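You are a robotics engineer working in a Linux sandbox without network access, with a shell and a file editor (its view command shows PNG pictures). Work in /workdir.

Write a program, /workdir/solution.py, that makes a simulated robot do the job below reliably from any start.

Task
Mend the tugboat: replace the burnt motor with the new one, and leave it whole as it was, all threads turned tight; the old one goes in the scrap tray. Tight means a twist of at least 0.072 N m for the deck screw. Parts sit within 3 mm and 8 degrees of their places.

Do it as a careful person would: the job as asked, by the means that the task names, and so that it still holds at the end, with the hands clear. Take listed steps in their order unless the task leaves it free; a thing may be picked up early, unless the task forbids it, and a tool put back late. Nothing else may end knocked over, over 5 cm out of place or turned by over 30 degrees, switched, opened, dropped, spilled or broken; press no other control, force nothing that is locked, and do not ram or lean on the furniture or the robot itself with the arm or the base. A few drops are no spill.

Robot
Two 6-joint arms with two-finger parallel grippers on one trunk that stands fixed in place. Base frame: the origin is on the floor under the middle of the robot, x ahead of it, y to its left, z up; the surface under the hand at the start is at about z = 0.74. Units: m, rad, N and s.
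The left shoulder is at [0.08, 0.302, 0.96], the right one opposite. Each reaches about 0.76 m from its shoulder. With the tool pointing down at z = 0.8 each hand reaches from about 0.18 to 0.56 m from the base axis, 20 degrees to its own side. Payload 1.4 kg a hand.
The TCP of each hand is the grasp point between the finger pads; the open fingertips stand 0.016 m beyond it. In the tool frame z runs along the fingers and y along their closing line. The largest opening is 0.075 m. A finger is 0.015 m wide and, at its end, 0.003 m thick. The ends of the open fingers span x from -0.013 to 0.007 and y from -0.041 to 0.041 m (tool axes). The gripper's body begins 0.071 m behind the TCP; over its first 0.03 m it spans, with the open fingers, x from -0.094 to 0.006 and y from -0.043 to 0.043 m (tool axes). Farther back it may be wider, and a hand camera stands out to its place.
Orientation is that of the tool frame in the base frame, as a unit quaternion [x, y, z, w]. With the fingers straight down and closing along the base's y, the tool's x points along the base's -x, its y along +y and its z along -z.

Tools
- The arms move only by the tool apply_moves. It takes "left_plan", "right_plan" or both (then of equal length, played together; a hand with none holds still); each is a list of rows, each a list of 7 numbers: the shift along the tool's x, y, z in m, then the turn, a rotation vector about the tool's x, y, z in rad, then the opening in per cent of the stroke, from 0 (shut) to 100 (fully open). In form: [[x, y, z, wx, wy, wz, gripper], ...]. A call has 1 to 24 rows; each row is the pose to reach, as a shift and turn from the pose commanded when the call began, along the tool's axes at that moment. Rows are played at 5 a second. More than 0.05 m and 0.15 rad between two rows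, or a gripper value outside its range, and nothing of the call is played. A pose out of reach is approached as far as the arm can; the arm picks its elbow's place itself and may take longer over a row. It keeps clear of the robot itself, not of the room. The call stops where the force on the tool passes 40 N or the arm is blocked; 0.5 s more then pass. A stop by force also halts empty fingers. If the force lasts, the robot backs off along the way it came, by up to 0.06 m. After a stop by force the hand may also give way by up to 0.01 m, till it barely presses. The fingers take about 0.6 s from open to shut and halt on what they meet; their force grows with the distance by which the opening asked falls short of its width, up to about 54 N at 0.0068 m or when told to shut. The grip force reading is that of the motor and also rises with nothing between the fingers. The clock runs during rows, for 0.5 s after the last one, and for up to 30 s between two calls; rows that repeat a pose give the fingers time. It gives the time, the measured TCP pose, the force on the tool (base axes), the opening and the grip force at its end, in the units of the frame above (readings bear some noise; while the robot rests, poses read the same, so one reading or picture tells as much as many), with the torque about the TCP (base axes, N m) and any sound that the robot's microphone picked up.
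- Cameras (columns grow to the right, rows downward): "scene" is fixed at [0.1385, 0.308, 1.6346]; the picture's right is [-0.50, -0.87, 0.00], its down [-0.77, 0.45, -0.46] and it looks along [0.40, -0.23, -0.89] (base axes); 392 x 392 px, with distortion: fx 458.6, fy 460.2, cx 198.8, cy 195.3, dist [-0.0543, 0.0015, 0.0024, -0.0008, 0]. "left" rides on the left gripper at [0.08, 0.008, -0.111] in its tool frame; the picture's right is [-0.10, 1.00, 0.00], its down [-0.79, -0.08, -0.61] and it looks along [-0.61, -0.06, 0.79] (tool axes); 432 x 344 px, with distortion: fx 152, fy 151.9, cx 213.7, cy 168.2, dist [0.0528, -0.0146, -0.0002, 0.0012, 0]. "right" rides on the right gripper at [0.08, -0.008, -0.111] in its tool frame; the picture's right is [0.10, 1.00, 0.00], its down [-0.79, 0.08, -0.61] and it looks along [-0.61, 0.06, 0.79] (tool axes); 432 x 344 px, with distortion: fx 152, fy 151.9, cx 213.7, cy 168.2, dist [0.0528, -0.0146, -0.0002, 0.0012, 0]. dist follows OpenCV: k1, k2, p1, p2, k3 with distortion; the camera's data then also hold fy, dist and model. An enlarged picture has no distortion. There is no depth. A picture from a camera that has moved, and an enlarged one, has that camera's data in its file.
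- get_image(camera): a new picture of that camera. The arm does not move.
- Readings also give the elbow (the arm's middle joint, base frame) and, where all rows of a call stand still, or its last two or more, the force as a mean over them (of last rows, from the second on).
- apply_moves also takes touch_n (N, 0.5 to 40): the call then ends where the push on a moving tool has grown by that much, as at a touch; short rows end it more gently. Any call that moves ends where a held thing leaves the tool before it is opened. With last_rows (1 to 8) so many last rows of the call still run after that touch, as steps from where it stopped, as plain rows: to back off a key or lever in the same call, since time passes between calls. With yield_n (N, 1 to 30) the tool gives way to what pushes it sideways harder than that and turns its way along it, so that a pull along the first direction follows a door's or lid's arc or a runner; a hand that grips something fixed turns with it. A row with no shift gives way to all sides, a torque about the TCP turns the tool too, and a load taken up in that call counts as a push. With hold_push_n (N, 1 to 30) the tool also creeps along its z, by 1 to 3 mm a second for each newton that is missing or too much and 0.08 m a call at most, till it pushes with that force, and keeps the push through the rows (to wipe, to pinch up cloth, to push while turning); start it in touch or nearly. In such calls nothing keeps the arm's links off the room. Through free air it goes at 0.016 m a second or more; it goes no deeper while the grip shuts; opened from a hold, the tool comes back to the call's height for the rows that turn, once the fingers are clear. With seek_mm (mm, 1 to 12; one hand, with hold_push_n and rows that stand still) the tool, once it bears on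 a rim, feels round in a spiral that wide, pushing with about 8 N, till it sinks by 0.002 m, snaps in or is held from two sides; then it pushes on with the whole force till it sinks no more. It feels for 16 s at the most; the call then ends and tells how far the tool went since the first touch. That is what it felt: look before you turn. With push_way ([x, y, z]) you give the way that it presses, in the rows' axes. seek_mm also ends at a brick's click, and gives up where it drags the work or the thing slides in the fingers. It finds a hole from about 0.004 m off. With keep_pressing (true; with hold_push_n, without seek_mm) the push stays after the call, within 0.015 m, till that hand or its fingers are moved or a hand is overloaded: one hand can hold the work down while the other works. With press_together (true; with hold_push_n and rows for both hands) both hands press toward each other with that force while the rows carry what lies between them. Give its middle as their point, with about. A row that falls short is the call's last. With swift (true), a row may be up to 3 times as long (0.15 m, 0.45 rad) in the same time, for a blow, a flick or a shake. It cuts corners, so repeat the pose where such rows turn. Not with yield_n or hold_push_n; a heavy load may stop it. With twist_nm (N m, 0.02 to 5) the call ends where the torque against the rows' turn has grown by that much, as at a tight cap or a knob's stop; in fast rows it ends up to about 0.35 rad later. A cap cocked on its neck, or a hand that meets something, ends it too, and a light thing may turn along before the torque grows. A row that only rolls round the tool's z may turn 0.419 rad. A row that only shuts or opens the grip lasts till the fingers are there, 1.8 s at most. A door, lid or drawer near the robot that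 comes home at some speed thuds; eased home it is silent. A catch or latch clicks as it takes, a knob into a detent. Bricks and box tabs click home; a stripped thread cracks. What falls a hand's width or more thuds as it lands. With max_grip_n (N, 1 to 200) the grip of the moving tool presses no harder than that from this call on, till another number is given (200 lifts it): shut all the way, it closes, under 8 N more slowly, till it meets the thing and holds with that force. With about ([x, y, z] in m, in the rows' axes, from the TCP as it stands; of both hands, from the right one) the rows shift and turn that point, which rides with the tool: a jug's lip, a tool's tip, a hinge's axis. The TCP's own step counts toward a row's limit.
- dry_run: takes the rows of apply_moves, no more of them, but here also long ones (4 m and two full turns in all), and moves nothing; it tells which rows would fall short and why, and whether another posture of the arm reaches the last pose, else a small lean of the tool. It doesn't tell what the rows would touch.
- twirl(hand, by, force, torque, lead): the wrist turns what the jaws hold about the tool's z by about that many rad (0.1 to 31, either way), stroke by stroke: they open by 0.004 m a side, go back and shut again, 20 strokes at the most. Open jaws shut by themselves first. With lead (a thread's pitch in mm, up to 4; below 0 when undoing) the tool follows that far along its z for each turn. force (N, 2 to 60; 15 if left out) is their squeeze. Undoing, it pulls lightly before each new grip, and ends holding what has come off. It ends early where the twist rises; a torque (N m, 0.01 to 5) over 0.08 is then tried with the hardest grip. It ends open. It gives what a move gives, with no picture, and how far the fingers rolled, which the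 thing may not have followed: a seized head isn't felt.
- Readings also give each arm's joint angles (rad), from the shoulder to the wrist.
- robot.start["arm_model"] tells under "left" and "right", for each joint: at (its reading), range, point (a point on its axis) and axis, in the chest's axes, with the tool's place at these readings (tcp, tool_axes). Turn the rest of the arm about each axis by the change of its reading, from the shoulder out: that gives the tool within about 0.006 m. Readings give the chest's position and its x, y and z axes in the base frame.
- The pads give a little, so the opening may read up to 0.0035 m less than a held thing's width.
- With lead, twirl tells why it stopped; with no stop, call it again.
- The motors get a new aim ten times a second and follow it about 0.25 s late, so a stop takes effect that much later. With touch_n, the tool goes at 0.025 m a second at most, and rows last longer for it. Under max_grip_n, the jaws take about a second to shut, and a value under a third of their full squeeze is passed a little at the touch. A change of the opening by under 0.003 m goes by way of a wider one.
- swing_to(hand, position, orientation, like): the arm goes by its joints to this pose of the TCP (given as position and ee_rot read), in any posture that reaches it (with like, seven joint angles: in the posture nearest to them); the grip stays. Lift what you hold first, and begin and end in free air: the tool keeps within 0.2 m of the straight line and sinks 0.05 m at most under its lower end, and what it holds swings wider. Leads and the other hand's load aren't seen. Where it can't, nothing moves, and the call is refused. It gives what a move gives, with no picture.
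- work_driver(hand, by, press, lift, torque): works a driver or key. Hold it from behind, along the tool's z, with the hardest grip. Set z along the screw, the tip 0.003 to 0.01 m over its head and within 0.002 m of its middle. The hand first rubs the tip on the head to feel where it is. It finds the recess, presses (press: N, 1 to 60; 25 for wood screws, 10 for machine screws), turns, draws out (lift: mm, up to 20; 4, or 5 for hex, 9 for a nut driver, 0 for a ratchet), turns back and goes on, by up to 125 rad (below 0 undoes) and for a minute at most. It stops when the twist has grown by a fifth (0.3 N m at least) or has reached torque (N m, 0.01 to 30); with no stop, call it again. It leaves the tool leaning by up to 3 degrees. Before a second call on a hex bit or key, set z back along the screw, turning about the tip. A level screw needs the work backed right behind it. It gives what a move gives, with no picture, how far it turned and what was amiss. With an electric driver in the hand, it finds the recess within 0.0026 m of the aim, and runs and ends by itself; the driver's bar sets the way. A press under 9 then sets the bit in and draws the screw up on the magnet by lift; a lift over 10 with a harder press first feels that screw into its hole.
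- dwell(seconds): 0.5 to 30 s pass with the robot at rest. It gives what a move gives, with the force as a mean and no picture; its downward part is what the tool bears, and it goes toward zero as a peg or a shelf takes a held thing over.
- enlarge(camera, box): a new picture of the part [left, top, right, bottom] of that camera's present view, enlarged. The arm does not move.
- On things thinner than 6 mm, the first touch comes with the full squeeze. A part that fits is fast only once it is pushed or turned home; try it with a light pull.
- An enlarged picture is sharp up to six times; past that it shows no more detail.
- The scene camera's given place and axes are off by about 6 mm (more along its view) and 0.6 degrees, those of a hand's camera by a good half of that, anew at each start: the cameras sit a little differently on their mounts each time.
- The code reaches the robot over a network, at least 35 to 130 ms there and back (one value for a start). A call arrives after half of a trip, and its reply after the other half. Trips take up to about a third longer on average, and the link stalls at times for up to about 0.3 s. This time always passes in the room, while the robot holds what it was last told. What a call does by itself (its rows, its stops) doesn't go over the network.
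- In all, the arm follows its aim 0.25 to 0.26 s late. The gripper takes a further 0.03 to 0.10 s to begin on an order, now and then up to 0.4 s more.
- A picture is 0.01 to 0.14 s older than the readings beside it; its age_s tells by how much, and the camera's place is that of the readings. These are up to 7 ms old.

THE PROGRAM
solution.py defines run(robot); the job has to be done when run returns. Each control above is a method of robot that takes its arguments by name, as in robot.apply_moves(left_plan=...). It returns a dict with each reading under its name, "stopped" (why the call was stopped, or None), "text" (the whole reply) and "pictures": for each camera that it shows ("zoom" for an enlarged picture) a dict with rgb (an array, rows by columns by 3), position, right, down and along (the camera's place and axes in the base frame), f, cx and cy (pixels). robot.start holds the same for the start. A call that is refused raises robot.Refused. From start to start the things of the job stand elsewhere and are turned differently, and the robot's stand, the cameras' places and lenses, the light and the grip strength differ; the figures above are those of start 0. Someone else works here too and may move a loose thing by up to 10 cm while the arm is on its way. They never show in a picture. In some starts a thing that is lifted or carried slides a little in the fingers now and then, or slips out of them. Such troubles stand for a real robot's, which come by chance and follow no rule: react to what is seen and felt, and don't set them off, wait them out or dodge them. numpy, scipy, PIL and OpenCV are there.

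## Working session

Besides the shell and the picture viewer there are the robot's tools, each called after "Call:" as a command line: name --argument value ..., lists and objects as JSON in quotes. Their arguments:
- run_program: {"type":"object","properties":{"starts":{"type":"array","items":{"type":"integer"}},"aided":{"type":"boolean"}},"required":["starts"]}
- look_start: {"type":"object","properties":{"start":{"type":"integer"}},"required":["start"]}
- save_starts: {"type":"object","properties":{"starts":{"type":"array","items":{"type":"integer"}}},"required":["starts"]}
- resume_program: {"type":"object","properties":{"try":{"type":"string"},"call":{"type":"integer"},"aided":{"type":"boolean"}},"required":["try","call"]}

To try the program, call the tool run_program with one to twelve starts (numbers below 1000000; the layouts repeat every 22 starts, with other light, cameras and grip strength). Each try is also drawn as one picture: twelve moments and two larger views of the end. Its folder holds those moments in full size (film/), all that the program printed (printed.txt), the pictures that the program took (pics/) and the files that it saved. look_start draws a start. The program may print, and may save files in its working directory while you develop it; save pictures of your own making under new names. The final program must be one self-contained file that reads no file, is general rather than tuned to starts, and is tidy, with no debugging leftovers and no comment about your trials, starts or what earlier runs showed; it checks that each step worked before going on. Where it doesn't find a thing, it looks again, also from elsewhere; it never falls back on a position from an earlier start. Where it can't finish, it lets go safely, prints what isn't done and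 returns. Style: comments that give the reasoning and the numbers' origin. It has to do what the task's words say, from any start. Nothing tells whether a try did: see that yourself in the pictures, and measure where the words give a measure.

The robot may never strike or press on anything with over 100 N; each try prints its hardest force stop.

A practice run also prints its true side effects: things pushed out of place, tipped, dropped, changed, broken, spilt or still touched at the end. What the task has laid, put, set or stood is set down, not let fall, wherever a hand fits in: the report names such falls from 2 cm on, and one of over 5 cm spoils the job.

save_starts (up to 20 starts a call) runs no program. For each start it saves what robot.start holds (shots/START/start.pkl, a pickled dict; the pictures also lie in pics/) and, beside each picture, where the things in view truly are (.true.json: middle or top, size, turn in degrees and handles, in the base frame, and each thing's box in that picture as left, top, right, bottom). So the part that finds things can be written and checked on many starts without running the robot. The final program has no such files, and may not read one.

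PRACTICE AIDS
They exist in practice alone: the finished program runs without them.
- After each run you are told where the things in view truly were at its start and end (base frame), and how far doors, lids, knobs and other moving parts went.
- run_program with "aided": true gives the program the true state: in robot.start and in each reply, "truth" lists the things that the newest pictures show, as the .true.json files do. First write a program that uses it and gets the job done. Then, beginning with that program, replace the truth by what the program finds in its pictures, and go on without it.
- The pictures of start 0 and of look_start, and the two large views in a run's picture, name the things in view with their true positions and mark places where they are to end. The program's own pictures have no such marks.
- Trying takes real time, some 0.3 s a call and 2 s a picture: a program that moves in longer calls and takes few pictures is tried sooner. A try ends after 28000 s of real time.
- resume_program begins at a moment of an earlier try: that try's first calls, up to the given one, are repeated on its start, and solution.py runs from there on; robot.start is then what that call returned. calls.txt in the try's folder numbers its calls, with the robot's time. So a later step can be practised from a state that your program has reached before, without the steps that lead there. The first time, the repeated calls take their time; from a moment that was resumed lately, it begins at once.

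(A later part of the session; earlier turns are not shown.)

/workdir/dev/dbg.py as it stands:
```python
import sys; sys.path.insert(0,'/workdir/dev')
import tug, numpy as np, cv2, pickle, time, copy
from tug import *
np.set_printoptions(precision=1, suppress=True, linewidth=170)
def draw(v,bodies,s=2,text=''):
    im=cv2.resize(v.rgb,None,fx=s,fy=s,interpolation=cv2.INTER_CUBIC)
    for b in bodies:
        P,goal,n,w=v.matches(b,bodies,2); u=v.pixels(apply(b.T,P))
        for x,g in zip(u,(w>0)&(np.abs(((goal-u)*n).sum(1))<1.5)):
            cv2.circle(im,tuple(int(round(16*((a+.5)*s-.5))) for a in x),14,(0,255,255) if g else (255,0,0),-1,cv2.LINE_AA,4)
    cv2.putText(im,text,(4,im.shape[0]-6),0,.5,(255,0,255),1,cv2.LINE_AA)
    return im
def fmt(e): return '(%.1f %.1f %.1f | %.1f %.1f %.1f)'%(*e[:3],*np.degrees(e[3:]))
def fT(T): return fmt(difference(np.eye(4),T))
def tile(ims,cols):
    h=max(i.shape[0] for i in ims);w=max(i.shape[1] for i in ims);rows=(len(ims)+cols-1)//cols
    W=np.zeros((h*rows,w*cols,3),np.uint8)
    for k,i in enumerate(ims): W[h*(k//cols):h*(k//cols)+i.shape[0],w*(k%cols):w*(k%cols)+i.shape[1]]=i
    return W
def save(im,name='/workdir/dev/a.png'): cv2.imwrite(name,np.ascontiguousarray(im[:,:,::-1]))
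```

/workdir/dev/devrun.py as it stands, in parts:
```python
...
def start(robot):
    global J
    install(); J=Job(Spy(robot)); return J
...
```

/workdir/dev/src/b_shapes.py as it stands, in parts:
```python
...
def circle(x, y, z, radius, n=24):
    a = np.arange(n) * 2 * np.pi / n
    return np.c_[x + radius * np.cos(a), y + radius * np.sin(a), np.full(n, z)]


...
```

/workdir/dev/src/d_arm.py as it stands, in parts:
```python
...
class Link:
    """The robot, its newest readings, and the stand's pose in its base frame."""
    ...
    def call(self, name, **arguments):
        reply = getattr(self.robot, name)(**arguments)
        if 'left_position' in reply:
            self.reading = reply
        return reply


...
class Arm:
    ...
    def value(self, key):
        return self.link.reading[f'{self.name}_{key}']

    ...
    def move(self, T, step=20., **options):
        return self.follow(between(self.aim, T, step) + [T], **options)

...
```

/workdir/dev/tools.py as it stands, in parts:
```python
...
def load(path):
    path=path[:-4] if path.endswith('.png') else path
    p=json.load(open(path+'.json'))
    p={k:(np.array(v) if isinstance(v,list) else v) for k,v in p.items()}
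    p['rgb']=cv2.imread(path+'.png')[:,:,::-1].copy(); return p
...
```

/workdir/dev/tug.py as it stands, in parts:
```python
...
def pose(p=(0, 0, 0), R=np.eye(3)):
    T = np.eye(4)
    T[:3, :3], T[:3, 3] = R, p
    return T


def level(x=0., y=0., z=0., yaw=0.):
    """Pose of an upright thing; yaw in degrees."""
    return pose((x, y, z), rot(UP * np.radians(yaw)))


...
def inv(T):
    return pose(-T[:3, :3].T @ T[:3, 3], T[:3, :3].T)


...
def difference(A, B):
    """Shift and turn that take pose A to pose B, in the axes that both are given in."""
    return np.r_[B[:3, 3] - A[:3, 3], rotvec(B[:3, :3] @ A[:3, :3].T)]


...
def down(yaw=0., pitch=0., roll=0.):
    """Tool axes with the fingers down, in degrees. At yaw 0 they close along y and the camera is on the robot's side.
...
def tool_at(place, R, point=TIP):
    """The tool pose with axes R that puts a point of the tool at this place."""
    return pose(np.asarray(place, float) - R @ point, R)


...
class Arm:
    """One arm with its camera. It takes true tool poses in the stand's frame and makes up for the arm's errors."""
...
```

Call:
run_program --starts '[0,3,6,16]'

```text
start 0: the program ran to its end; ended at 131 s after 94 calls; force stops 0; side effects: none; picture: runs/027_start0/film.png
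truly, at the start (base frame, m): tugboat hull middle [0.415, 0.176, 0.775], turned -90.0 degrees; new motor middle [0.506, 0.098, 0.748], turned 62.0 degrees; boat deck middle [0.415, 0.176, 0.805], turned -90.0 degrees; wheelhouse middle [0.415, 0.154, 0.808], turned -90.0 degrees; scrap tray top [0.48, -0.028, 0.744], turned -88.0 degrees; cross screwdriver middle [0.303, 0.042, 0.755], turned -109.0 degrees; screw tray middle [0.525, 0.38, 0.746], turned -90.0 degrees; scrap tray middle [0.48, -0.028, 0.752], turned -88.0 degrees; tugboat leaflet middle [0.707, 0.152, 0.873], turned -99.0 degrees
truly, at the end (base frame, m): tugboat hull middle [0.415, 0.176, 0.775], turned -90.0 degrees; new motor middle [0.506, 0.098, 0.748], turned 62.0 degrees; boat deck middle [0.415, 0.176, 0.805], turned -90.0 degrees; wheelhouse middle [0.415, 0.154, 0.808], turned -90.0 degrees; scrap tray top [0.48, -0.028, 0.744], turned -88.0 degrees; tugboat leaflet middle [0.707, 0.152, 0.873], turned -99.0 degrees; scrap tray middle [0.48, -0.028, 0.752], turned -88.0 degrees; screw tray middle [0.525, 0.38, 0.746], turned -90.0 degrees; cross screwdriver middle [0.303, 0.042, 0.755], turned -109.0 degrees

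start 3: the program ran to its end; ended at 134 s after 94 calls; force stops 0; side effects: none; picture: runs/027_start3/film.png
truly, at the start (base frame, m): tugboat hull middle [0.465, 0.026, 0.775], turned -90.0 degrees; new motor middle [0.589, -0.247, 0.748], turned 83.0 degrees; boat deck middle [0.465, 0.026, 0.805], turned -90.0 degrees; wheelhouse middle [0.465, 0.004, 0.808], turned -90.0 degrees; scrap tray top [0.457, -0.22, 0.744], turned 42.0 degrees; cross screwdriver middle [0.315, -0.195, 0.755], turned -107.0 degrees; scrap tray middle [0.457, -0.22, 0.752], turned 42.0 degrees
truly, at the end (base frame, m): tugboat hull middle [0.465, 0.026, 0.775], turned -90.0 degrees; new motor middle [0.589, -0.247, 0.748], turned 83.0 degrees; boat deck middle [0.465, 0.026, 0.805], turned -90.0 degrees; wheelhouse middle [0.465, 0.004, 0.808], turned -90.0 degrees; scrap tray top [0.457, -0.22, 0.744], turned 42.0 degrees; screw tray middle [0.575, 0.23, 0.746], turned -90.0 degrees; tugboat leaflet middle [0.766, 0.086, 0.873], turned -101.0 degrees; cross screwdriver middle [0.315, -0.195, 0.755], turned -107.0 degrees; scrap tray middle [0.457, -0.22, 0.752], turned 42.0 degrees

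start 6: the program ran to its end; ended at 131 s after 94 calls; force stops 0; side effects: none; picture: runs/027_start6/film.png
truly, at the start (base frame, m): tugboat hull middle [0.565, 0.176, 0.775], turned -90.0 degrees; new motor middle [0.481, 0.088, 0.748], turned -73.0 degrees; boat deck middle [0.565, 0.176, 0.805], turned -90.0 degrees; wheelhouse middle [0.565, 0.154, 0.808], turned -90.0 degrees; scrap tray top [0.555, -0.072, 0.744], turned -87.0 degrees; cross screwdriver middle [0.423, -0.049, 0.755], turned -110.0 degrees; scrap tray middle [0.555, -0.072, 0.752], turned -87.0 degrees
truly, at the end (base frame, m): tugboat hull middle [0.565, 0.176, 0.775], turned -90.0 degrees; new motor middle [0.481, 0.088, 0.748], turned -73.0 degrees; boat deck middle [0.565, 0.176, 0.805], turned -90.0 degrees; wheelhouse middle [0.565, 0.154, 0.808], turned -90.0 degrees; scrap tray top [0.555, -0.072, 0.744], turned -87.0 degrees; cross screwdriver middle [0.423, -0.049, 0.755], turned -110.0 degrees; scrap tray middle [0.555, -0.072, 0.752], turned -87.0 degrees; screw tray middle [0.675, 0.38, 0.746], turned -90.0 degrees; tugboat leaflet middle [0.853, 0.229, 0.873], turned -96.0 degrees

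start 16: the program ran to its end; ended at 134 s after 94 calls; force stops 0; side effects: none; picture: runs/027_start16/film.png
truly, at the start (base frame, m): tugboat hull middle [0.465, 0.176, 0.775], turned -90.0 degrees; new motor middle [0.434, -0.011, 0.748], turned 18.0 degrees; boat deck middle [0.465, 0.176, 0.805], turned -90.0 degrees; wheelhouse middle [0.465, 0.154, 0.808], turned -90.0 degrees; scrap tray top [0.625, -0.084, 0.744], turned 24.0 degrees; cross screwdriver middle [0.31, -0.082, 0.755], turned -85.0 degrees; screw tray middle [0.575, 0.38, 0.746], turned -90.0 degrees; scrap tray middle [0.625, -0.084, 0.752], turned 24.0 degrees
truly, at the end (base frame, m): tugboat hull middle [0.465, 0.176, 0.775], turned -90.0 degrees; new motor middle [0.434, -0.011, 0.748], turned 18.0 degrees; boat deck middle [0.465, 0.176, 0.805], turned -90.0 degrees; wheelhouse middle [0.465, 0.154, 0.808], turned -90.0 degrees; scrap tray top [0.625, -0.084, 0.744], turned 24.0 degrees; tugboat leaflet middle [0.757, 0.243, 0.873], turned -87.0 degrees; screw tray middle [0.575, 0.38, 0.746], turned -90.0 degrees; scrap tray middle [0.625, -0.084, 0.752], turned 24.0 degrees; cross screwdriver middle [0.31, -0.082, 0.755], turned -85.0 degrees
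```

```bash
cd /workdir; cat > /tmp/p.py <<'EOF'
import pickle,numpy as np,cv2,sys
np.set_printoptions(precision=1,suppress=True,linewidth=170)
W=np.full((4*3*110,6*200,3),255,'u1')
for i,S in enumerate((0,3,6,16)):
    o=pickle.load(open(f'runs/027_start{S}/fr.pkl','rb'))
    for p in range(3):
        r=o[p*29:(p+1)*29]
        off=np.array([x[3] for x in r[:24]])*1e3; e=np.array([x[4] for x in r[:24]])*1e3; 
        d=e-off
        up=d[-4:].mean(0); dn=d[9:13].mean(0); sg=np.array([1,1,-1,1,1,1])
        print(S,p,'lag',(dn-up)/2*sg,'bias',(dn+up)/2,'| dither-bias',np.array([x[4] for x in r[24:]])[-1]*1e3-(dn+up)/2,'sd',(np.array([x[4] for x in r[24:]])*1e3).std(0))
        for j in range(6):
            L=[2,6,4.5,10,11,11][j]
            pts=np.c_[j*200+100+off[:,j]/L*28,(i*3+p)*110+55-(e[:,j]-(dn+up)[j]/2)/L*18].astype('i4')
            cv2.polylines(W,[pts],False,(0,0,0))
            for q in pts: cv2.circle(W,tuple(int(v) for v in q),2,(0,0,255),-1)
cv2.imwrite('dev/a.png',W)
EOF
python3 /tmp/p.py
```

```text
0 0 lag [ 1.1  3.9 -0.9  8.1  6.9 10. ] bias [-0.4  0.9 -0.2 -0.6 -2.1  0.5] | dither-bias [-1.3  3.7 -6.1  5.2 -3.1 -3.2] sd [ 1.6  7.2  8.4 12.4 10.1 10.6]
0 1 lag [0.8 2.7 1.  8.1 8.9 8.8] bias [ 0.7  0.5 -0.7  1.  -0.1  1.5] | dither-bias [-0.8  0.3 -4.5  2.2 -1.9 -4.1] sd [ 3.2  7.9  6.8 10.5 12.3 12.8]
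0 2 lag [ 0.5  4.3  1.1  6.4  7.6 10.4] bias [ 0.8  4.2 -6.7  6.3  0.6  1.1] | dither-bias [ -2.1  -7.1  14.4 -12.1  -6.2  -5.3] sd [ 3.7  6.5  7.4 11.2 13.8 12.8]
3 0 lag [1.9 5.8 1.9 9.4 9.7 9.4] bias [-1.8  3.1 -2.6  1.5 -2.6 -0.6] | dither-bias [ 0.5 -2.5  1.1 -3.9  2.2  1.1] sd [ 1.7  6.3  6.3  8.9 10.1 10.8]
3 1 lag [ 1.6  3.2  1.   7.4 12.8  9.5] bias [-1.2  1.9 -1.4  0.5  1.5  0.6] | dither-bias [ 4.3 -5.7  5.4 -3.   2.5  4.2] sd [ 1.3  8.3  8.4 12.1  8.   8.6]
3 2 lag [0.5 4.2 0.4 6.8 9.7 9.5] bias [-1.2 -0.  -0.2 -1.   2.4 -0.7] | dither-bias [ 1.5  2.5 -8.7  4.5 -1.9  1. ] sd [ 2.6  9.3 12.4 14.5 10.5 10.3]
6 0 lag [ 1.5  5.6  1.1  8.2 10.8  8.8] bias [-1.5 -1.2  1.5  1.4 -4.1  0.9] | dither-bias [-1.1 -0.1 -3.2 -5.9 -2.1 -5.3] sd [ 2.9  7.   6.1 10.5 10.  11.4]
6 1 lag [ 1.8  3.5  0.6  9.5 11.8  9.8] bias [-1.3  0.6 -0.4  3.2 -0.5  0.6] | dither-bias [-0.9  3.3 -3.3 -1.  -4.9 -8.8] sd [ 1.8  7.8  6.9 10.2  9.5 12.5]
6 2 lag [ 1.3  4.1  0.6  5.3 10.4  9.4] bias [-1.6  1.4 -1.1  0.9 -2.  -0.9] | dither-bias [-1.  -2.8 -2.8 -3.9 -3.7 -4.5] sd [ 2.2  4.7  1.5  8.8  9.8 10.5]
16 0 lag [ 1.4  7.3  2.8 10.9 10.3  9.5] bias [-0.2  2.4 -0.2  1.4 -2.  -1.5] | dither-bias [-0.9  0.1  4.3 -1.7  2.  -1. ] sd [ 2.5  5.9  7.1  9.6 11.4 12.2]
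16 1 lag [ 1.2  3.4  2.1  7.4 11.2 10. ] bias [ 0.9  2.1 -1.5  1.4  3.4 -0.5] | dither-bias [-2.6 -2.1  3.  -1.4 -5.5 -0. ] sd [ 3.   8.3  8.9 13.1  9.7  9.2]
16 2 lag [ 1.7  6.3  2.7  8.9 10.5 12.3] bias [ 0.7  2.5 -2.7  2.6  0.7 -0.8] | dither-bias [-1.1 -1.5  2.5 -4.  -3.4  1.7] sd [ 1.4  7.4  9.4 12.6  9.8  9.4]
```

View /workdir/dev/a.png

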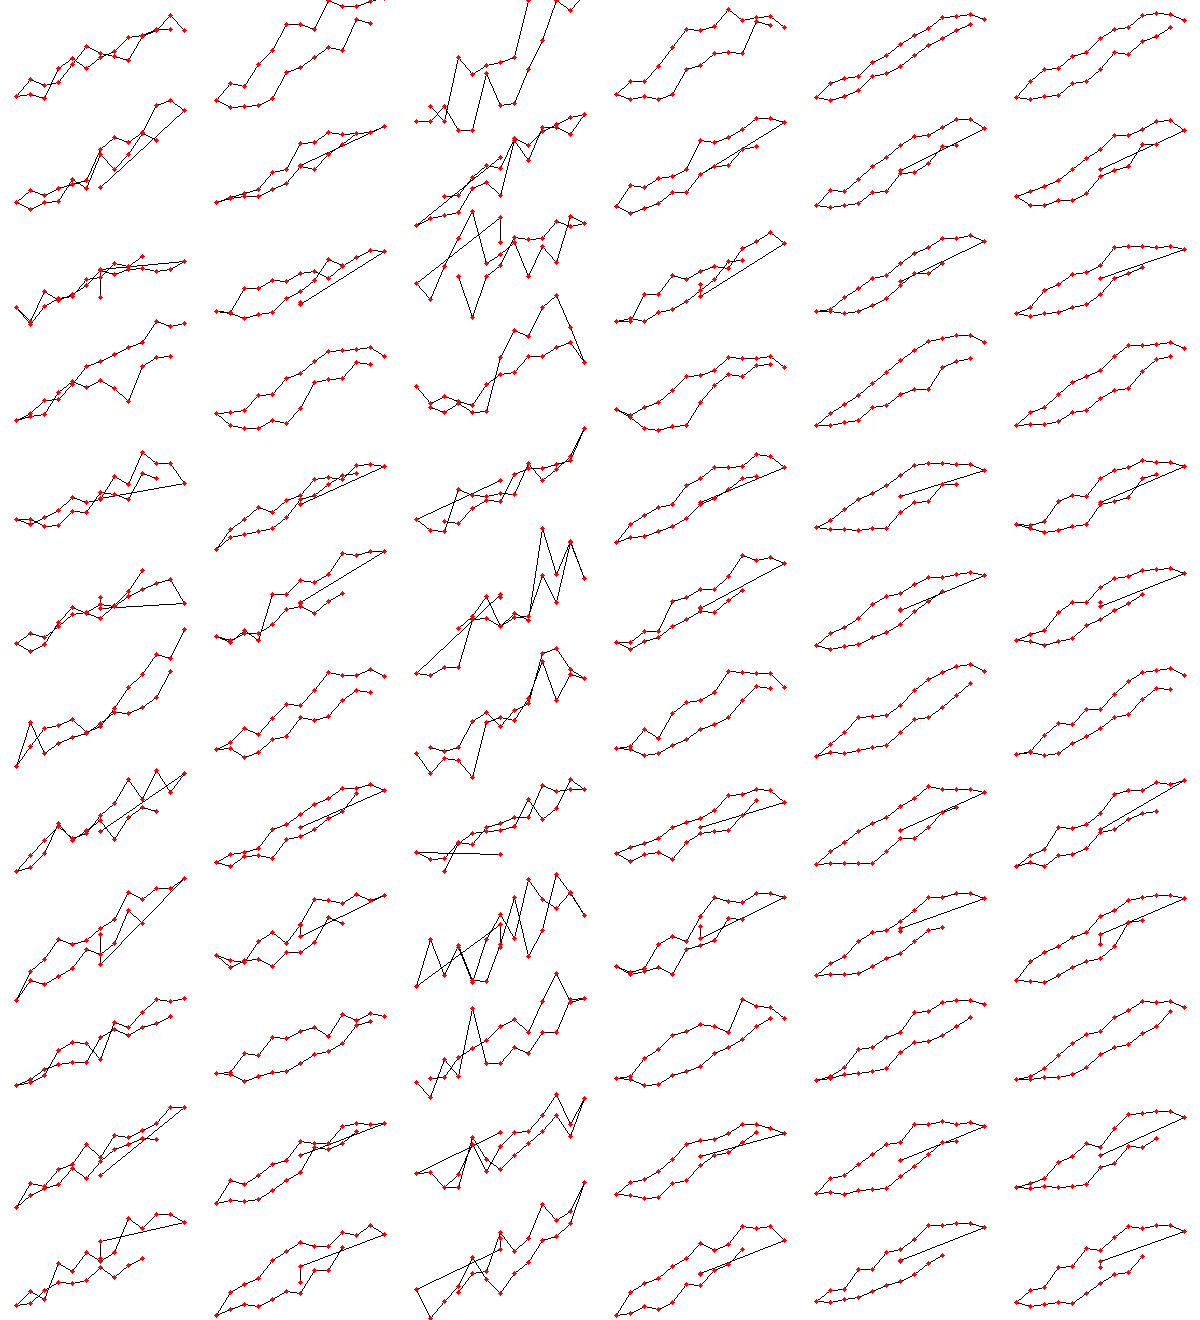

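```bash
cd /workdir; cat > /tmp/p.py <<'EOF'
import pickle,numpy as np,cv2,sys
np.set_printoptions(precision=1,suppress=True,linewidth=170)
for i,S in enumerate((0,3)):
    o=pickle.load(open(f'runs/027_start{S}/fr.pkl','rb'))
    for p in (0,2):
        r=o[p*30:(p+1)*30]
        for x in r: print(x[1][:3],'%4.1f'%x[2],x[3]*1e3,'e',x[4]*1e3,'q',x[5]*1e3,'tq',x[6])
        print()
EOF
python3 /tmp/p.py | head -62;  python3 -c "
import pickle
s=pickle.load(open('/workdir/shots/0/start.pkl','rb'))
for k in s:
    if k.startswith('left'): print(k,s[k])
print(s['pictures']['left']['position'],s['pictures']['left']['right'])
"
```

```text
ram  3.0 [  6.   18.  -13.5  30.   33.   33. ] e [  2.3  20.2 -16.8  15.   19.3  21.4] q [  1.9  18.7 -15.8  13.8  19.5  21.9] tq [-0.4  1.4  3.2  2.4  0.1 -0.3]
ram  2.5 [  5.   15.  -11.3  25.   27.5  27.5] e [  3.9  18.7 -16.8  20.7  22.5  25.1] q [  3.9  20.7 -16.8  20.8  21.5  26.9] tq [-0.6  1.   3.1  2.5  0.2 -0.4]
ram  2.0 [ 4. 12. -9. 20. 22. 22.] e [  2.3  17.1 -13.1  20.3  21.3  25.8] q [  1.9  18.7 -15.8  22.8  21.5  24.9] tq [-0.2  1.3  2.1  1.3  0.  -0.1]
ram  1.5 [ 3.   9.  -6.8 15.  16.5 16.5] e [  1.7  17.1 -19.1  18.8  20.8  24.5] q [  0.9  18.7 -21.8  22.8  19.5  24.9] tq [-0.1  0.1 -0.3 -0.3 -0.   0.1]
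ram  1.0 [ 2.   6.  -4.5 10.  11.  11. ] e [ -1.1  19.  -19.   24.7  13.8  17.5] q [ -1.1  16.7 -15.8  20.8  14.5  15.9] tq [ 0.4 -0.8 -2.8 -2.4 -0.1  0.3]
ram  0.5 [ 1.   3.  -2.3  5.   5.5  5.5] e [-0.6  9.5 -4.9 15.1  9.6 16.1] q [ 0.9  9.7 -4.8 13.8 11.5 15.9] tq [ 0.2 -0.5 -2.7 -2.3 -0.   0.3]
ram  0.0 [ 0.  0. -0.  0.  0.  0.] e [ -0.3  11.1 -12.7  12.9   4.3  10.3] q [ -1.1   9.7 -11.8  11.8   4.5   9.9] tq [-0.2  1.6  1.6  0.7  0.  -0. ]
ram -0.5 [-1.  -3.   2.3 -5.  -5.5 -5.5] e [  0.5  11.1 -12.2  13.3  -2.5   2.1] q [ 0.9  9.7 -9.8 11.8 -2.5  2.9] tq [-0.1  1.   0.9  0.4  0.1  0. ]
ram -1.0 [ -2.   -6.    4.5 -10.  -11.  -11. ] e [-1.5  2.3 -3.7  3.6 -6.6 -0.3] q [-1.1  0.7 -1.8  3.8 -7.5 -1.1] tq [ 0.2 -0.7 -2.7 -2.2 -0.   0.3]
ram -1.5 [ -3.   -9.    6.8 -15.  -16.5 -16.5] e [ -3.5  -2.3   3.6  -6.9 -15.4  -7.8] q [ -3.1  -2.3   4.2  -7.2 -14.5  -8.1] tq [ 0.7 -1.1 -3.3 -2.6 -0.2  0.3]
ram -2.0 [ -4. -12.   9. -20. -22. -22.] e [ -3.8  -9.7  13.6 -15.1 -16.8  -8.4] q [ -5.1  -9.3  12.2 -14.2 -16.5 -10.1] tq [ 0.2 -0.7 -2.7 -2.2 -0.1  0.3]
ram -2.5 [ -5.  -15.   11.3 -25.  -27.5 -27.5] e [ -3.1  -8.5  11.  -15.3 -19.5 -15.7] q [ -3.1  -9.3  12.2 -17.2 -18.5 -17.1] tq [ 0.1  1.2  0.3 -0.3 -0.1  0.1]
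ram -3.0 [ -6.  -18.   13.5 -30.  -33.  -33. ] e [ -5.1 -14.1  15.2 -22.3 -28.4 -25.2] q [ -5.1 -14.3  14.2 -21.2 -28.5 -25.1] tq [ 0.4 -0.7 -2.7 -2.2 -0.1  0.3]
ram -2.5 [ -5.  -15.   11.3 -25.  -27.5 -27.5] e [ -4.8 -16.5  22.3 -25.1 -29.8 -26.6] q [ -5.1 -14.3  21.2 -23.2 -28.5 -25.1] tq [ 0.1 -0.7 -2.7 -2.2 -0.   0.2]
ram -2.0 [ -4. -12.   9. -20. -22. -22.] e [ -5.3 -16.1  24.3 -23.6 -27.3 -25. ] q [ -6.1 -14.3  25.2 -24.2 -28.5 -25.1] tq [ 0.3 -0.1 -1.3 -1.2 -0.1  0.2]
ram -1.5 [ -3.   -9.    6.8 -15.  -16.5 -16.5] e [ -1.9 -15.9  25.3 -25.1 -23.9 -24.2] q [ -3.1 -14.3  23.2 -24.2 -23.5 -24.1] tq [ 0.2  1.6  1.8  0.9 -0.1 -0.1]
ram -1.0 [ -2.   -6.    4.5 -10.  -11.  -11. ] e [ -0.8 -13.5  13.7 -22.6 -15.4 -16.9] q [ -1.1 -13.3  14.2 -23.2 -16.5 -17.1] tq [-0.4  1.5  2.8  1.9  0.1 -0.3]
ram -0.5 [-1.  -3.   2.3 -5.  -5.5 -5.5] e [ -1.9  -4.9  -0.9  -8.5 -13.5 -15.5] q [ -3.1  -6.3   0.2  -9.2 -13.5 -17.1] tq [-0.4  1.3  3.3  2.6  0.1 -0.3]
ram  0.0 [ 0.  0. -0.  0.  0.  0.] e [-0.7 -3.2 -1.9 -6.3 -8.9 -8.6] q [-1.1 -4.3 -1.8 -7.2 -7.5 -8.1] tq [ 0.1  0.5  1.7  1.3 -0.  -0.2]
ram  0.5 [ 1.   3.  -2.3  5.   5.5  5.5] e [-0.   0.1 -2.9  0.3 -2.7  2.2] q [ 0.9  2.7 -6.8  1.8 -2.5  0.9] tq [-0.3  0.7  2.7  2.2  0.1 -0.3]
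ram  1.0 [ 2.   6.  -4.5 10.  11.  11. ] e [ 1.5  3.6 -5.1  0.6  3.5  0.9] q [ 0.9  4.7 -6.8  3.8  2.5  0.9] tq [-0.2 -0.8 -0.4  0.   0.  -0.1]
ram  1.5 [ 3.   9.  -6.8 15.  16.5 16.5] e [ 1.8  2.3 -0.8  0.4  8.1  8.9] q [ 1.9  4.7 -2.8  3.8  7.5  9.9] tq [ 0.  -1.1 -1.2 -0.6 -0.   0. ]
ram  2.0 [ 4. 12. -9. 20. 22. 22.] e [  2.4  12.9 -16.7  18.1  12.9  12. ] q [  1.9  11.7 -15.8  15.8  11.5   9.9] tq [-0.5  0.1  0.9  0.8  0.1 -0.1]
ram  2.5 [  5.   15.  -11.3  25.   27.5  27.5] e [  2.3  11.4 -13.1  15.9  16.4  17.5] q [  1.9  11.7 -15.8  17.8  16.5  17.9] tq [-0.4 -0.1  1.3  1.3  0.1 -0.2]
ram  3.0 [  6.   18.  -13.5  30.   33.   33. ] e [  2.7  19.3 -21.7  29.6  21.5  24.4] q [  1.9  18.7 -20.8  27.8  21.5  24.9] tq [-0.2  1.   3.   2.4  0.  -0.3]
dit  0.0 [ 0.  0. -0.  0.  0.  0.] e [-1.6  4.9 -2.  -0.5 -2.5 -3.1] q [-3.1  6.7 -2.8 -0.2 -2.5 -3.1] tq [-0.   1.3  1.6  0.9 -0.  -0.1]
dit  1.0 [ 0.  0. -0.  0.  0.  0.] e [-0.6 -0.8  1.4 -5.2 -2.5 -2.7] q [-1.1 -0.3  0.2 -3.2 -4.5 -4.1] tq [ 0.2  1.1  2.5  1.8 -0.  -0.2]
dit  2.0 [ 0.  0. -0.  0.  0.  0.] e [-0.1  0.3 -0.2 -1.  -4.1  0.4] q [-1.1  0.7  0.2 -0.2 -4.5 -1.1] tq [-0.4  0.5 -0.  -0.3  0.2  0. ]
dit  3.0 [ 0.  0. -0.  0.  0.  0.] e [-1.7  4.7 -6.2  4.6 -5.2 -2.7] q [-1.1  4.7 -4.8  3.8 -4.5 -3.1] tq [ 0.2 -0.2 -0.2 -0.1 -0.1  0. ]
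dit  4.0 [ 0.  0. -0.  0.  0.  0.] e [-1.8  0.2  1.1 -4.2 -3.6 -1.5] q [-1.1 -0.3  2.2 -5.2 -2.5 -3.1] tq [ 0.2  0.4  1.1  0.8 -0.  -0. ]

ram  3.0 [  6.   18.  -13.5  30.   33.   33. ] e [ 2.3 11.9 -8.7 23.8 20.8 16.4] q [ 3.  12.6 -9.6 25.7 22.2 17.1] tq [ 0.2  1.5  3.2  2.5  0.1 -0.5]
ram  2.5 [  5.   15.  -11.3  25.   27.5  27.5] e [  1.4  12.2 -12.9  29.8  24.7  18.3] q [  1.   12.6 -11.6  28.7  24.2  19.1] tq [-0.2 -0.5 -0.4 -0.1  0.  -0. ]
ram  2.0 [ 4. 12. -9. 20. 22. 22.] e [ 1.1 10.  -4.7 25.  23.1 18.1] q [ 1.  10.6 -5.6 25.7 22.2 19.1] tq [-1.  -1.  -2.6 -2.2  0.2  0.5]
ram  1.5 [ 3.   9.  -6.8 15.  16.5 16.5] e [ 1.4  6.9  2.4 21.  23.1 18.4] q [ 1.   6.6  2.4 20.7 22.2 19.1] tq [-0.9 -1.  -2.9 -2.5  0.2  0.4]
ram  1.0 [ 2.   6.  -4.5 10.  11.  11. ] e [ 1.3  3.1  9.3  9.7 17.4 18.3] q [ 0.   5.6  6.4 11.7 16.2 17.1] tq [-0.1  0.6 -0.3 -0.7  0.1  0.2]
ram  0.5 [ 1.   3.  -2.3  5.   5.5  5.5] e [ 0.9  5.3 -3.8 11.1 13.4 17.8] q [ 0.   5.6 -4.6 11.7 12.2 15.1] tq [-0.3 -1.1 -2.2 -1.6 -0.   0.4]
ram  0.0 [ 0.  0. -0.  0.  0.  0.] e [ 1.2  4.8 -1.5  8.3  7.9  6.9] q [1.  3.6 0.4 6.7 9.2 7.1] tq [-0.4  0.  -2.2 -2.3  0.1  0.5]
ram -0.5 [-1.  -3.   2.3 -5.  -5.5 -5.5] e [-0.5  2.   1.4  3.8  0.1  2.4] q [ 0.   1.6 -0.6  4.7  2.2  3.1] tq [-0.1  1.6  1.   0.2  0.2  0. ]
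ram -1.0 [ -2.   -6.    4.5 -10.  -11.  -11. ] e [-1.4  2.3 -7.1  5.9 -1.7  1.4] q [-2.   3.6 -5.6  4.7 -1.8  0.1] tq [0.1 0.8 0.6 0.2 0.1 0. ]
ram -1.5 [ -3.   -9.    6.8 -15.  -16.5 -16.5] e [-2.1 -0.2  0.3 -4.4 -7.8 -4.9] q [-2.  -0.4  0.4 -4.3 -8.8 -5.9] tq [-0.5 -0.2 -2.4 -2.4  0.1  0.5]
ram -2.0 [ -4. -12.   9. -20. -22. -22.] e [ -1.1  -0.2  -3.5  -4.4 -12.8  -8.1] q [ -2.   -1.4   0.4  -7.3 -11.8  -8.9] tq [-0.4 -0.4 -2.  -1.9  0.1  0.4]
ram -2.5 [ -5.  -15.   11.3 -25.  -27.5 -27.5] e [ -4.4  -8.4   8.  -19.3 -20.7 -18.5] q [ -5.   -7.4   6.4 -18.3 -22.8 -20.9] tq [-0.5 -0.8 -3.  -2.7  0.   0.6]
ram -3.0 [ -6.  -18.   13.5 -30.  -33.  -33. ] e [ -2.8  -8.    6.2 -19.6 -21.9 -22.6] q [ -4.   -7.4   4.4 -19.3 -24.8 -22.9] tq [-0.4  0.7 -0.6 -1.   0.2  0.2]
ram -2.5 [ -5.  -15.   11.3 -25.  -27.5 -27.5] e [ -4.7  -8.6   5.4 -18.2 -21.9 -24.5] q [ -5.   -8.4   7.4 -19.3 -24.8 -22.9] tq [-0.5 -0.5 -2.7 -2.6  0.1  0.5]
ram -2.0 [ -4. -12.   9. -20. -22. -22.] e [ -2.8 -10.3   6.6 -19.4 -23.  -22.6] q [ -2.  -10.4   7.4 -19.3 -22.8 -20.9] tq [ 0.2  1.1  1.5  1.   0.1 -0.2]
ram -1.5 [ -3.   -9.    6.8 -15.  -16.5 -16.5] e [ -1.9  -9.    2.4 -14.8 -21.9 -21.7] q [ -2.   -8.4   2.4 -14.3 -22.8 -19.9] tq [ 0.1  1.4  2.6  1.9  0.2 -0.4]
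ram -1.0 [ -2.   -6.    4.5 -10.  -11.  -11. ] e [ -1.6  -8.4   2.2 -13.1 -17.9 -18.6] q [ -2.   -8.4   4.4 -14.3 -17.8 -17.9] tq [-0.2 -0.6  0.1  0.5  0.  -0.1]
ram -0.5 [-1.  -3.   2.3 -5.  -5.5 -5.5] e [  0.2  -3.8   2.6  -8.7 -14.  -16.8] q [  0.   -1.4  -0.6  -5.3 -13.8 -15.9] tq [-0.  -1.  -1.1 -0.6 -0.1  0.1]
ram  0.0 [ 0.  0. -0.  0.  0.  0.] e [  0.5  -1.3  -4.4  -2.5  -5.6 -10.8] q [  0.   -0.4  -5.6  -2.3  -4.8 -10.9] tq [-0.   1.1  2.9  2.5  0.2 -0.5]
ram  0.5 [ 1.   3.  -2.3  5.   5.5  5.5] e [ 2.   2.3 -7.2  3.7  1.7 -0.8] q [ 1.   1.6 -5.6  4.7  2.2  0.1] tq [ 0.1  1.7  3.3  2.6  0.2 -0.5]
ram  1.0 [ 2.   6.  -4.5 10.  11.  11. ] e [  1.7   9.4 -17.2  13.9   1.7   1.7] q [  1.    8.6 -16.6  13.7   2.2   1.1] tq [ 0.5  1.4  3.2  2.6 -0.  -0.5]
ram  1.5 [ 3.   9.  -6.8 15.  16.5 16.5] e [ 2.9  7.3 -7.1 14.1  7.4  5.7] q [ 3.   8.6 -7.6 15.7  9.2  5.1] tq [-0.2  1.2  2.3  1.7  0.2 -0.4]
ram  2.0 [ 4. 12. -9. 20. 22. 22.] e [  1.9   9.6 -10.6  16.4  12.9  14.6] q [ 1.   8.6 -7.6 15.7 14.2 15.1] tq [ 0.3 -0.2  0.6  0.7 -0.1 -0.2]
ram  2.5 [  5.   15.  -11.3  25.   27.5  27.5] e [ 5.4 10.4 -7.9 17.3 20.7 19.5] q [  5.   12.6 -11.6  20.7  21.2  20.1] tq [ 0.1  1.1  2.7  2.2  0.1 -0.4]
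ram  3.0 [  6.   18.  -13.5  30.   33.   33. ] e [ 8.5 13.6 -9.4 22.7 28.  25.4] q [  8.   15.6 -11.6  23.7  28.2  24.1] tq [-0.   1.4  3.2  2.6  0.2 -0.5]
dit  0.0 [ 0.  0. -0.  0.  0.  0.] e [-0.9 -0.2  3.  -1.  -6.1 -6.5] q [ 0.  -1.4  4.4 -4.3 -4.8 -5.9] tq [-0.4  0.2 -0.6 -0.8  0.1  0.2]
dit  1.0 [ 0.  0. -0.  0.  0.  0.] e [-1.4 -2.9  7.7 -5.9 -5.6 -4.2] q [ 0.  -1.4  4.4 -4.3 -4.8 -3.9] tq [ 0.8  0.8  0.8  0.4 -0.2 -0.1]
dit  2.0 [ 0.  0. -0.  0.  0.  0.] e [-0.9 -1.6  4.7 -7.5 -0.6 -3.8] q [-2.  -0.4  0.4 -4.3 -1.8 -3.9] tq [ 0.1  0.3  0.5  0.3 -0.  -0.1]
dit  3.0 [ 0.  0. -0.  0.  0.  0.] e [-0.8 -3.7  7.6 -7.7 -5.  -3.6] q [-2.  -1.4  4.4 -5.3 -4.8 -5.9] tq [-0.2 -0.2 -0.6 -0.6  0.1  0.1]
dit  4.0 [ 0.  0. -0.  0.  0.  0.] e [ 2.   0.8 -2.7 -5.3 -0.1 -0.8] q [ 1.  -0.4 -0.6 -5.3  0.2 -1.9] tq [-0.5 -0.7 -1.3 -1.   0.1  0.2]

left_position [0.3299, 0.3282, 0.965]
left_ee_rot [0.005, 1.0, 0.003, 0.003]
left_force [-1.2, -0.2, -0.8]
left_torque [0.01, -0.03, 0.04]
left_finger_gap 0.0749
left_finger_force 0.0
left_joint angles [-0.086, 0.159, 0.0, 1.712, 1.264, 1.576, -0.096]
left_elbow [0.1219, 0.305, 1.2209]
[0.2491 0.3368 1.0757] [0.1064 0.9943 0.0062]
```

```bash
cd /workdir; cat > solution.py <<'EOF'
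import sys; sys.path.insert(0,'/workdir/dev')
from dbg import *
def run(robot):
    L=Link(robot); L.stand=level(465,100,740); a=Arm(L,'left'); r=Arm(L,'right')
    sys.stdout=open('log.txt','w',buffering=1)
    r.move(inv(L.stand)@pose((260,-300,980),down(0)),30)
    T=tool_at((0,-50,110),down(0,20)); a.opening=37.5
    a.move(T,25,free=False); R0=a.read
    def show(t): print(t,fmt(difference(R0,a.read)),np.array(a.value('force')),L.reading['clock'])
    for k in range(3): L.call('dwell',seconds=.5); show('dwell')
    for n in (1,2,5):
        for k in range(10): L.call('apply_moves',left_plan=[[0,0,0,0,0,0,50]]*n); show(f'zero{n}')
    for k in range(10): L.call('apply_moves',left_plan=[[0,0,1e-5*(-1)**k,0,0,0,50]]); show(f'tiny')
    for k in range(10): L.call('apply_moves',left_plan=[[0,0,1e-4*(-1)**k,0,0,0,50]]); show(f'.1mm')
    for k in range(10): L.call('apply_moves',left_plan=[[0,0,5e-4*(-1)**k,0,0,0,50]]); show(f'.5mm')
    for k in range(10):
        L.call('apply_moves',left_plan=[[0,0,z/1000,0,0,0,50] for z in (-10,-20,-20,-15,-10,-5,0)]); show(f'updown')
    for k in range(10):
        L.call('apply_moves',left_plan=[[0,0,z/1000,0,0,0,50] for z in (-10,-20,-20,-15,-10,-5,0,0,0,0)]); show(f'updown000')
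        if k<3: L.call('dwell',seconds=.5); show('  dwell')
    for k in range(10):
        L.call('apply_moves',left_plan=[[0,0,z/1000,0,0,0,50] for z in (-10,-20,-20,-15,-10,-5,-4,-3,-2,-1,0)]); show(f'updownslow')
    for k in range(6):
        L.call('apply_moves',left_plan=[[0,0,z/1000,0,0,0,50] for z in (-10,-20,-20,-15,-10,-5,0)],touch_n=30); show(f'updown touch')
EOF
```

```text
(no output)
```

Call:
run_program --starts '[3]'

```text
start 3: the program ran to its end; ended at 163 s after 104 calls; force stops 0; side effects: none; picture: runs/028_start3/film.png
truly, at the start (base frame, m): tugboat hull middle [0.465, 0.026, 0.775], turned -90.0 degrees; new motor middle [0.589, -0.247, 0.748], turned 83.0 degrees; boat deck middle [0.465, 0.026, 0.805], turned -90.0 degrees; wheelhouse middle [0.465, 0.004, 0.808], turned -90.0 degrees; scrap tray top [0.457, -0.22, 0.744], turned 42.0 degrees; cross screwdriver middle [0.315, -0.195, 0.755], turned -107.0 degrees; scrap tray middle [0.457, -0.22, 0.752], turned 42.0 degrees
truly, at the end (base frame, m): tugboat hull middle [0.465, 0.026, 0.775], turned -90.0 degrees; new motor middle [0.589, -0.247, 0.748], turned 83.0 degrees; boat deck middle [0.465, 0.026, 0.805], turned -90.0 degrees; wheelhouse middle [0.465, 0.004, 0.808], turned -90.0 degrees; scrap tray top [0.457, -0.22, 0.744], turned 42.0 degrees; screw tray middle [0.575, 0.23, 0.746], turned -90.0 degrees; cross screwdriver middle [0.315, -0.195, 0.755], turned -107.0 degrees; scrap tray middle [0.457, -0.22, 0.752], turned 42.0 degrees; tugboat leaflet middle [0.766, 0.086, 0.873], turned -101.0 degrees
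```

```bash
cd /workdir; cat runs/028_start3/log.txt
```

```text
dwell (0.2 0.1 0.0 | 0.0 0.0 0.0) [-8.1  5.7 -0.3] 8.2
dwell (0.2 0.1 0.0 | 0.0 0.0 0.0) [-6.7  6.5 -0.6] 9.3
dwell (0.3 0.0 0.0 | 0.0 0.0 0.0) [-6.8  6.  -0.4] 10.4
zero1 (0.3 0.0 0.0 | 0.0 0.0 0.0) [-5.8  4.9  0.1] 11.2
zero1 (0.4 0.0 0.0 | -0.0 -0.0 0.1) [-5.2  4.2  0.3] 12.1
zero1 (0.4 0.0 0.0 | -0.0 -0.0 0.1) [-5.3  4.8  0.7] 12.9
zero1 (0.4 0.0 0.0 | -0.0 -0.0 0.1) [-4.8  4.9  0.8] 13.7
zero1 (0.4 0.0 0.0 | -0.0 -0.0 0.1) [-5.8  4.4 -1. ] 14.5
zero1 (0.4 -0.1 0.0 | -0.0 -0.0 0.1) [-5.2  4.   0.7] 15.4
zero1 (0.5 -0.1 0.0 | -0.0 -0.0 0.1) [-4.2  3.9 -0.1] 16.2
zero1 (0.5 -0.1 0.0 | -0.0 -0.0 0.1) [-4.5  3.5  0.5] 17.0
zero1 (0.5 -0.1 0.0 | -0.0 -0.0 0.1) [-4.4  3.1  0.5] 17.8
zero1 (0.5 -0.1 0.0 | -0.0 -0.0 0.1) [-3.4  3.1  0.8] 18.7
zero2 (0.5 -0.1 0.0 | -0.0 -0.0 0.1) [-4.6  3.3  0. ] 19.7
zero2 (0.5 -0.1 -0.1 | -0.0 -0.0 0.1) [-3.9  3.3  0.9] 20.7
zero2 (0.5 -0.1 -0.1 | -0.0 -0.0 0.1) [-3.3  2.1  0.3] 21.7
zero2 (0.5 -0.1 -0.1 | -0.0 -0.0 0.1) [-2.6  2.8 -0.7] 22.8
zero2 (0.5 -0.1 -0.1 | -0.0 -0.0 0.1) [-3.4  1.4  0.5] 23.8
zero2 (0.6 0.0 -0.4 | 0.1 -0.0 0.1) [-3.1  2.3  0.1] 24.8
zero2 (0.6 0.0 -0.4 | 0.1 -0.0 0.1) [-3.9  2.2 -0.2] 25.9
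zero2 (0.6 0.0 -0.4 | 0.1 -0.0 0.1) [-2.6  1.6 -0.7] 26.9
zero2 (0.6 0.0 -0.4 | 0.1 -0.0 0.1) [-3.3  1.4  0. ] 27.9
zero2 (0.6 0.0 -0.5 | 0.1 -0.0 0.1) [-1.9  2.4  0.2] 28.9
zero5 (0.6 0.0 -0.5 | 0.1 -0.0 0.1) [-2.9  1.5  1. ] 30.6
zero5 (0.5 0.0 -0.5 | 0.1 -0.0 0.1) [-2.3  1.4  0.1] 32.2
zero5 (0.4 0.1 -0.6 | 0.1 -0.0 0.1) [ 1.5 -1.7  1.1] 33.8
zero5 (0.3 0.1 -0.7 | 0.1 -0.0 0.1) [ 1.  -0.6  1.4] 35.4
zero5 (0.3 0.2 -0.8 | 0.1 -0.0 0.1) [0.5 0.6 1. ] 37.0
zero5 (0.2 0.2 -0.9 | 0.1 -0.0 0.1) [ 0.8 -0.5  0.9] 38.7
zero5 (0.2 0.2 -0.9 | 0.1 -0.0 0.1) [ 1.  -0.3  0.3] 40.3
zero5 (0.2 0.1 -0.9 | 0.1 0.1 0.1) [0.2 0.1 0.6] 41.9
zero5 (0.2 0.1 -1.0 | 0.2 0.1 0.3) [ 0.   0.3 -0.4] 43.5
zero5 (0.2 0.1 -1.0 | 0.2 0.1 0.3) [0.3 0.2 1.2] 45.2
tiny (0.1 0.2 -1.0 | 0.2 0.1 0.3) [-0.4  0.2  0.9] 46.0
tiny (0.1 0.2 -1.1 | 0.2 0.1 0.3) [-0.3  0.1  0. ] 46.8
tiny (0.1 0.2 -1.1 | 0.2 0.1 0.3) [0.6 0.8 0.7] 47.7
tiny (0.1 0.2 -1.1 | 0.2 0.1 0.3) [0.4 1.1 0.2] 48.5
tiny (0.1 0.2 -1.1 | 0.2 0.1 0.3) [ 0.7 -0.2  0.9] 49.3
tiny (0.1 0.2 -1.1 | 0.2 0.1 0.3) [-0.3 -0.4  0.2] 50.1
tiny (0.1 0.2 -1.2 | 0.2 0.1 0.3) [-0.5  0.6  0.2] 51.0
tiny (0.0 0.2 -1.2 | 0.2 0.1 0.3) [ 0.6 -0.5  0.3] 51.8
tiny (0.0 0.2 -1.2 | 0.2 0.1 0.3) [-0.2  1.3  0.4] 52.6
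tiny (0.0 0.3 -1.2 | 0.2 0.1 0.3) [ 0.  -0.1  0.2] 53.4
.1mm (0.0 0.3 -1.2 | 0.2 0.1 0.3) [0.3 0.7 0.2] 54.2
.1mm (0.5 1.0 -1.0 | 0.2 0.1 0.3) [ 0.1  0.1 -0.7] 55.1
.1mm (0.2 0.6 -1.0 | 0.2 0.1 0.3) [-4.   2.5 -2.3] 55.9
.1mm (0.2 0.6 -0.9 | 0.2 0.1 0.3) [-4.   3.1 -2. ] 56.7
.1mm (0.3 0.6 -0.8 | 0.2 0.1 0.3) [-2.6  2.7 -2. ] 57.6
.1mm (0.2 0.7 -0.9 | 0.2 0.1 0.3) [ 3.3 -1.8  0.8] 58.4
.1mm (0.1 1.1 -1.2 | 0.2 0.1 0.3) [-4.   1.5 -1.4] 59.2
.1mm (0.2 1.1 -1.1 | 0.2 0.1 0.3) [-4.3  2.2 -1.8] 60.1
.1mm (0.2 1.0 -1.1 | 0.2 0.1 0.3) [-3.6  3.1 -1.7] 60.9
.1mm (0.3 1.0 -1.0 | 0.2 0.1 0.3) [-2.5  2.7 -1.1] 61.7
.5mm (0.3 1.0 -0.9 | 0.2 0.1 0.3) [-3.2  2.9 -0.9] 62.5
.5mm (0.2 1.1 -1.0 | 0.2 0.1 0.3) [ 4.8 -2.1  0.5] 63.4
.5mm (-0.3 1.5 -1.7 | 0.2 0.2 0.3) [ 4.8 -3.   0.5] 64.2
.5mm (0.0 1.8 -1.7 | 0.3 0.2 0.3) [ 0.3 -1.1 -0.2] 65.0
.5mm (0.0 1.8 -1.7 | 0.3 0.2 0.3) [ 1.5 -0.8 -1. ] 65.8
.5mm (0.0 1.8 -1.6 | 0.3 0.2 0.3) [ 1.3 -0.6 -0.3] 66.7
.5mm (0.0 1.8 -1.6 | 0.3 0.2 0.3) [ 0.5 -0.7 -0.5] 67.5
.5mm (0.0 1.8 -1.6 | 0.3 0.2 0.3) [ 0.9 -0.2 -1. ] 68.3
.5mm (-0.4 1.0 -1.6 | 0.2 0.2 0.3) [-4.4  3.7 -1.6] 69.2
.5mm (-0.5 0.9 -1.4 | 0.2 0.2 0.3) [-3.6  3.6 -1.2] 70.0
updown (-2.4 1.7 1.8 | 0.4 0.5 0.4) [-0.5  0.3  4. ] 72.1
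updown (-1.1 2.2 2.1 | 0.4 0.5 0.5) [-1.2  0.3  2.3] 74.1
updown (-2.2 2.4 3.3 | 0.4 0.5 0.5) [-1.3 -0.2  2.8] 76.1
updown (-2.1 1.2 2.6 | 0.4 0.6 0.4) [-1.1  1.1  2.9] 78.2
updown (-2.6 1.2 1.6 | 0.4 0.6 0.4) [-0.7  0.3  1.9] 80.2
updown (-1.8 1.9 2.1 | 0.4 0.6 0.5) [-0.9  0.   3.3] 82.2
updown (-1.1 2.4 2.6 | 0.4 0.5 0.6) [-1.1 -0.8  2.5] 84.2
updown (-1.8 2.1 2.1 | 0.4 0.5 0.5) [-0.8  0.4  2.7] 86.3
updown (-1.9 1.7 2.0 | 0.4 0.6 0.5) [-1.7  2.2  2.6] 88.3
updown (-2.4 1.9 2.3 | 0.4 0.6 0.5) [ 0.  -0.3  3.3] 90.3
updown000 (-1.3 1.1 2.0 | 0.3 0.3 0.5) [-1.4  0.2  3.5] 93.0
  dwell (-1.4 1.1 1.9 | 0.3 0.5 0.4) [-1.3 -0.8  2.2] 94.1
updown000 (-1.6 1.6 2.0 | 0.3 0.3 0.5) [-0.7 -0.4  3.5] 96.7
  dwell (-1.7 1.5 1.8 | 0.3 0.3 0.5) [-0.2  0.8  2.5] 97.8
updown000 (-1.9 1.1 1.3 | 0.4 0.5 0.5) [-6.9  4.  -0.1] 100.4
  dwell (-1.8 1.1 1.3 | 0.4 0.5 0.5) [-7.2  3.5 -0.1] 101.5
updown000 (-1.7 1.2 2.2 | 0.4 0.5 0.5) [-3.9  1.9  1.9] 104.2
updown000 (-1.4 1.9 1.5 | 0.4 0.5 0.6) [-4.4  2.4  1.6] 106.8
updown000 (-1.5 1.1 2.0 | 0.3 0.3 0.5) [-0.5 -0.1  3.8] 109.4
updown000 (-1.6 1.1 2.4 | 0.3 0.3 0.5) [-1.7  0.4  2.1] 112.0
updown000 (-2.6 1.3 2.1 | 0.4 0.5 0.4) [-3.   2.1  0.2] 114.7
updown000 (-1.7 0.6 2.9 | 0.3 0.3 0.5) [-2.   0.1  2.5] 117.3
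updown000 (-2.0 2.3 1.7 | 0.4 0.5 0.6) [-0.3 -1.7  2.2] 119.9
updownslow (-1.5 1.9 1.8 | 0.4 0.5 0.6) [-0.7 -1.5  3.3] 122.8
updownslow (-2.7 1.4 1.4 | 0.5 0.6 0.7) [-6.5  3.7 -0.1] 125.6
updownslow (-3.1 2.2 0.9 | 0.4 0.5 0.5) [-0.8 -1.7  2.7] 128.4
updownslow (-2.4 2.1 2.0 | 0.5 0.6 0.7) [-5.8  4.3  0.8] 131.2
updownslow (-3.2 2.4 1.4 | 0.4 0.6 0.5) [ 1.5 -1.2  2. ] 134.1
updownslow (-1.5 1.6 3.4 | 0.2 0.3 0.6) [-1.5 -0.6  3. ] 136.9
updownslow (-2.2 1.9 2.3 | 0.4 0.5 0.6) [-2.8  1.1  1.4] 139.7
updownslow (-2.1 1.2 2.0 | 0.4 0.3 0.5) [-0.7  0.   2.4] 142.5
updownslow (-2.5 1.6 2.0 | 0.4 0.5 0.5) [-0.7  1.3  2.1] 145.4
updownslow (-1.2 2.2 2.7 | 0.2 0.3 0.7) [-0.6  0.1  2.9] 148.2
updown touch (-2.4 2.5 1.8 | 0.4 0.5 0.6) [-0.8 -1.3  3.3] 150.6
updown touch (-2.3 1.7 2.1 | 0.5 0.5 0.6) [-1.6  0.4  2.4] 153.0
updown touch (-2.3 1.6 2.0 | 0.5 0.5 0.6) [-0.4 -0.3  2.1] 155.5
updown touch (-2.1 2.2 1.5 | 0.5 0.5 0.7) [-1.4 -0.5  2.5] 157.9
updown touch (-1.7 2.8 2.8 | 0.3 0.5 0.8) [-0.9 -0.1  3.2] 160.3
updown touch (-2.4 2.6 3.0 | 0.4 0.5 0.6) [-1.4 -0.5  2.4] 162.7
```

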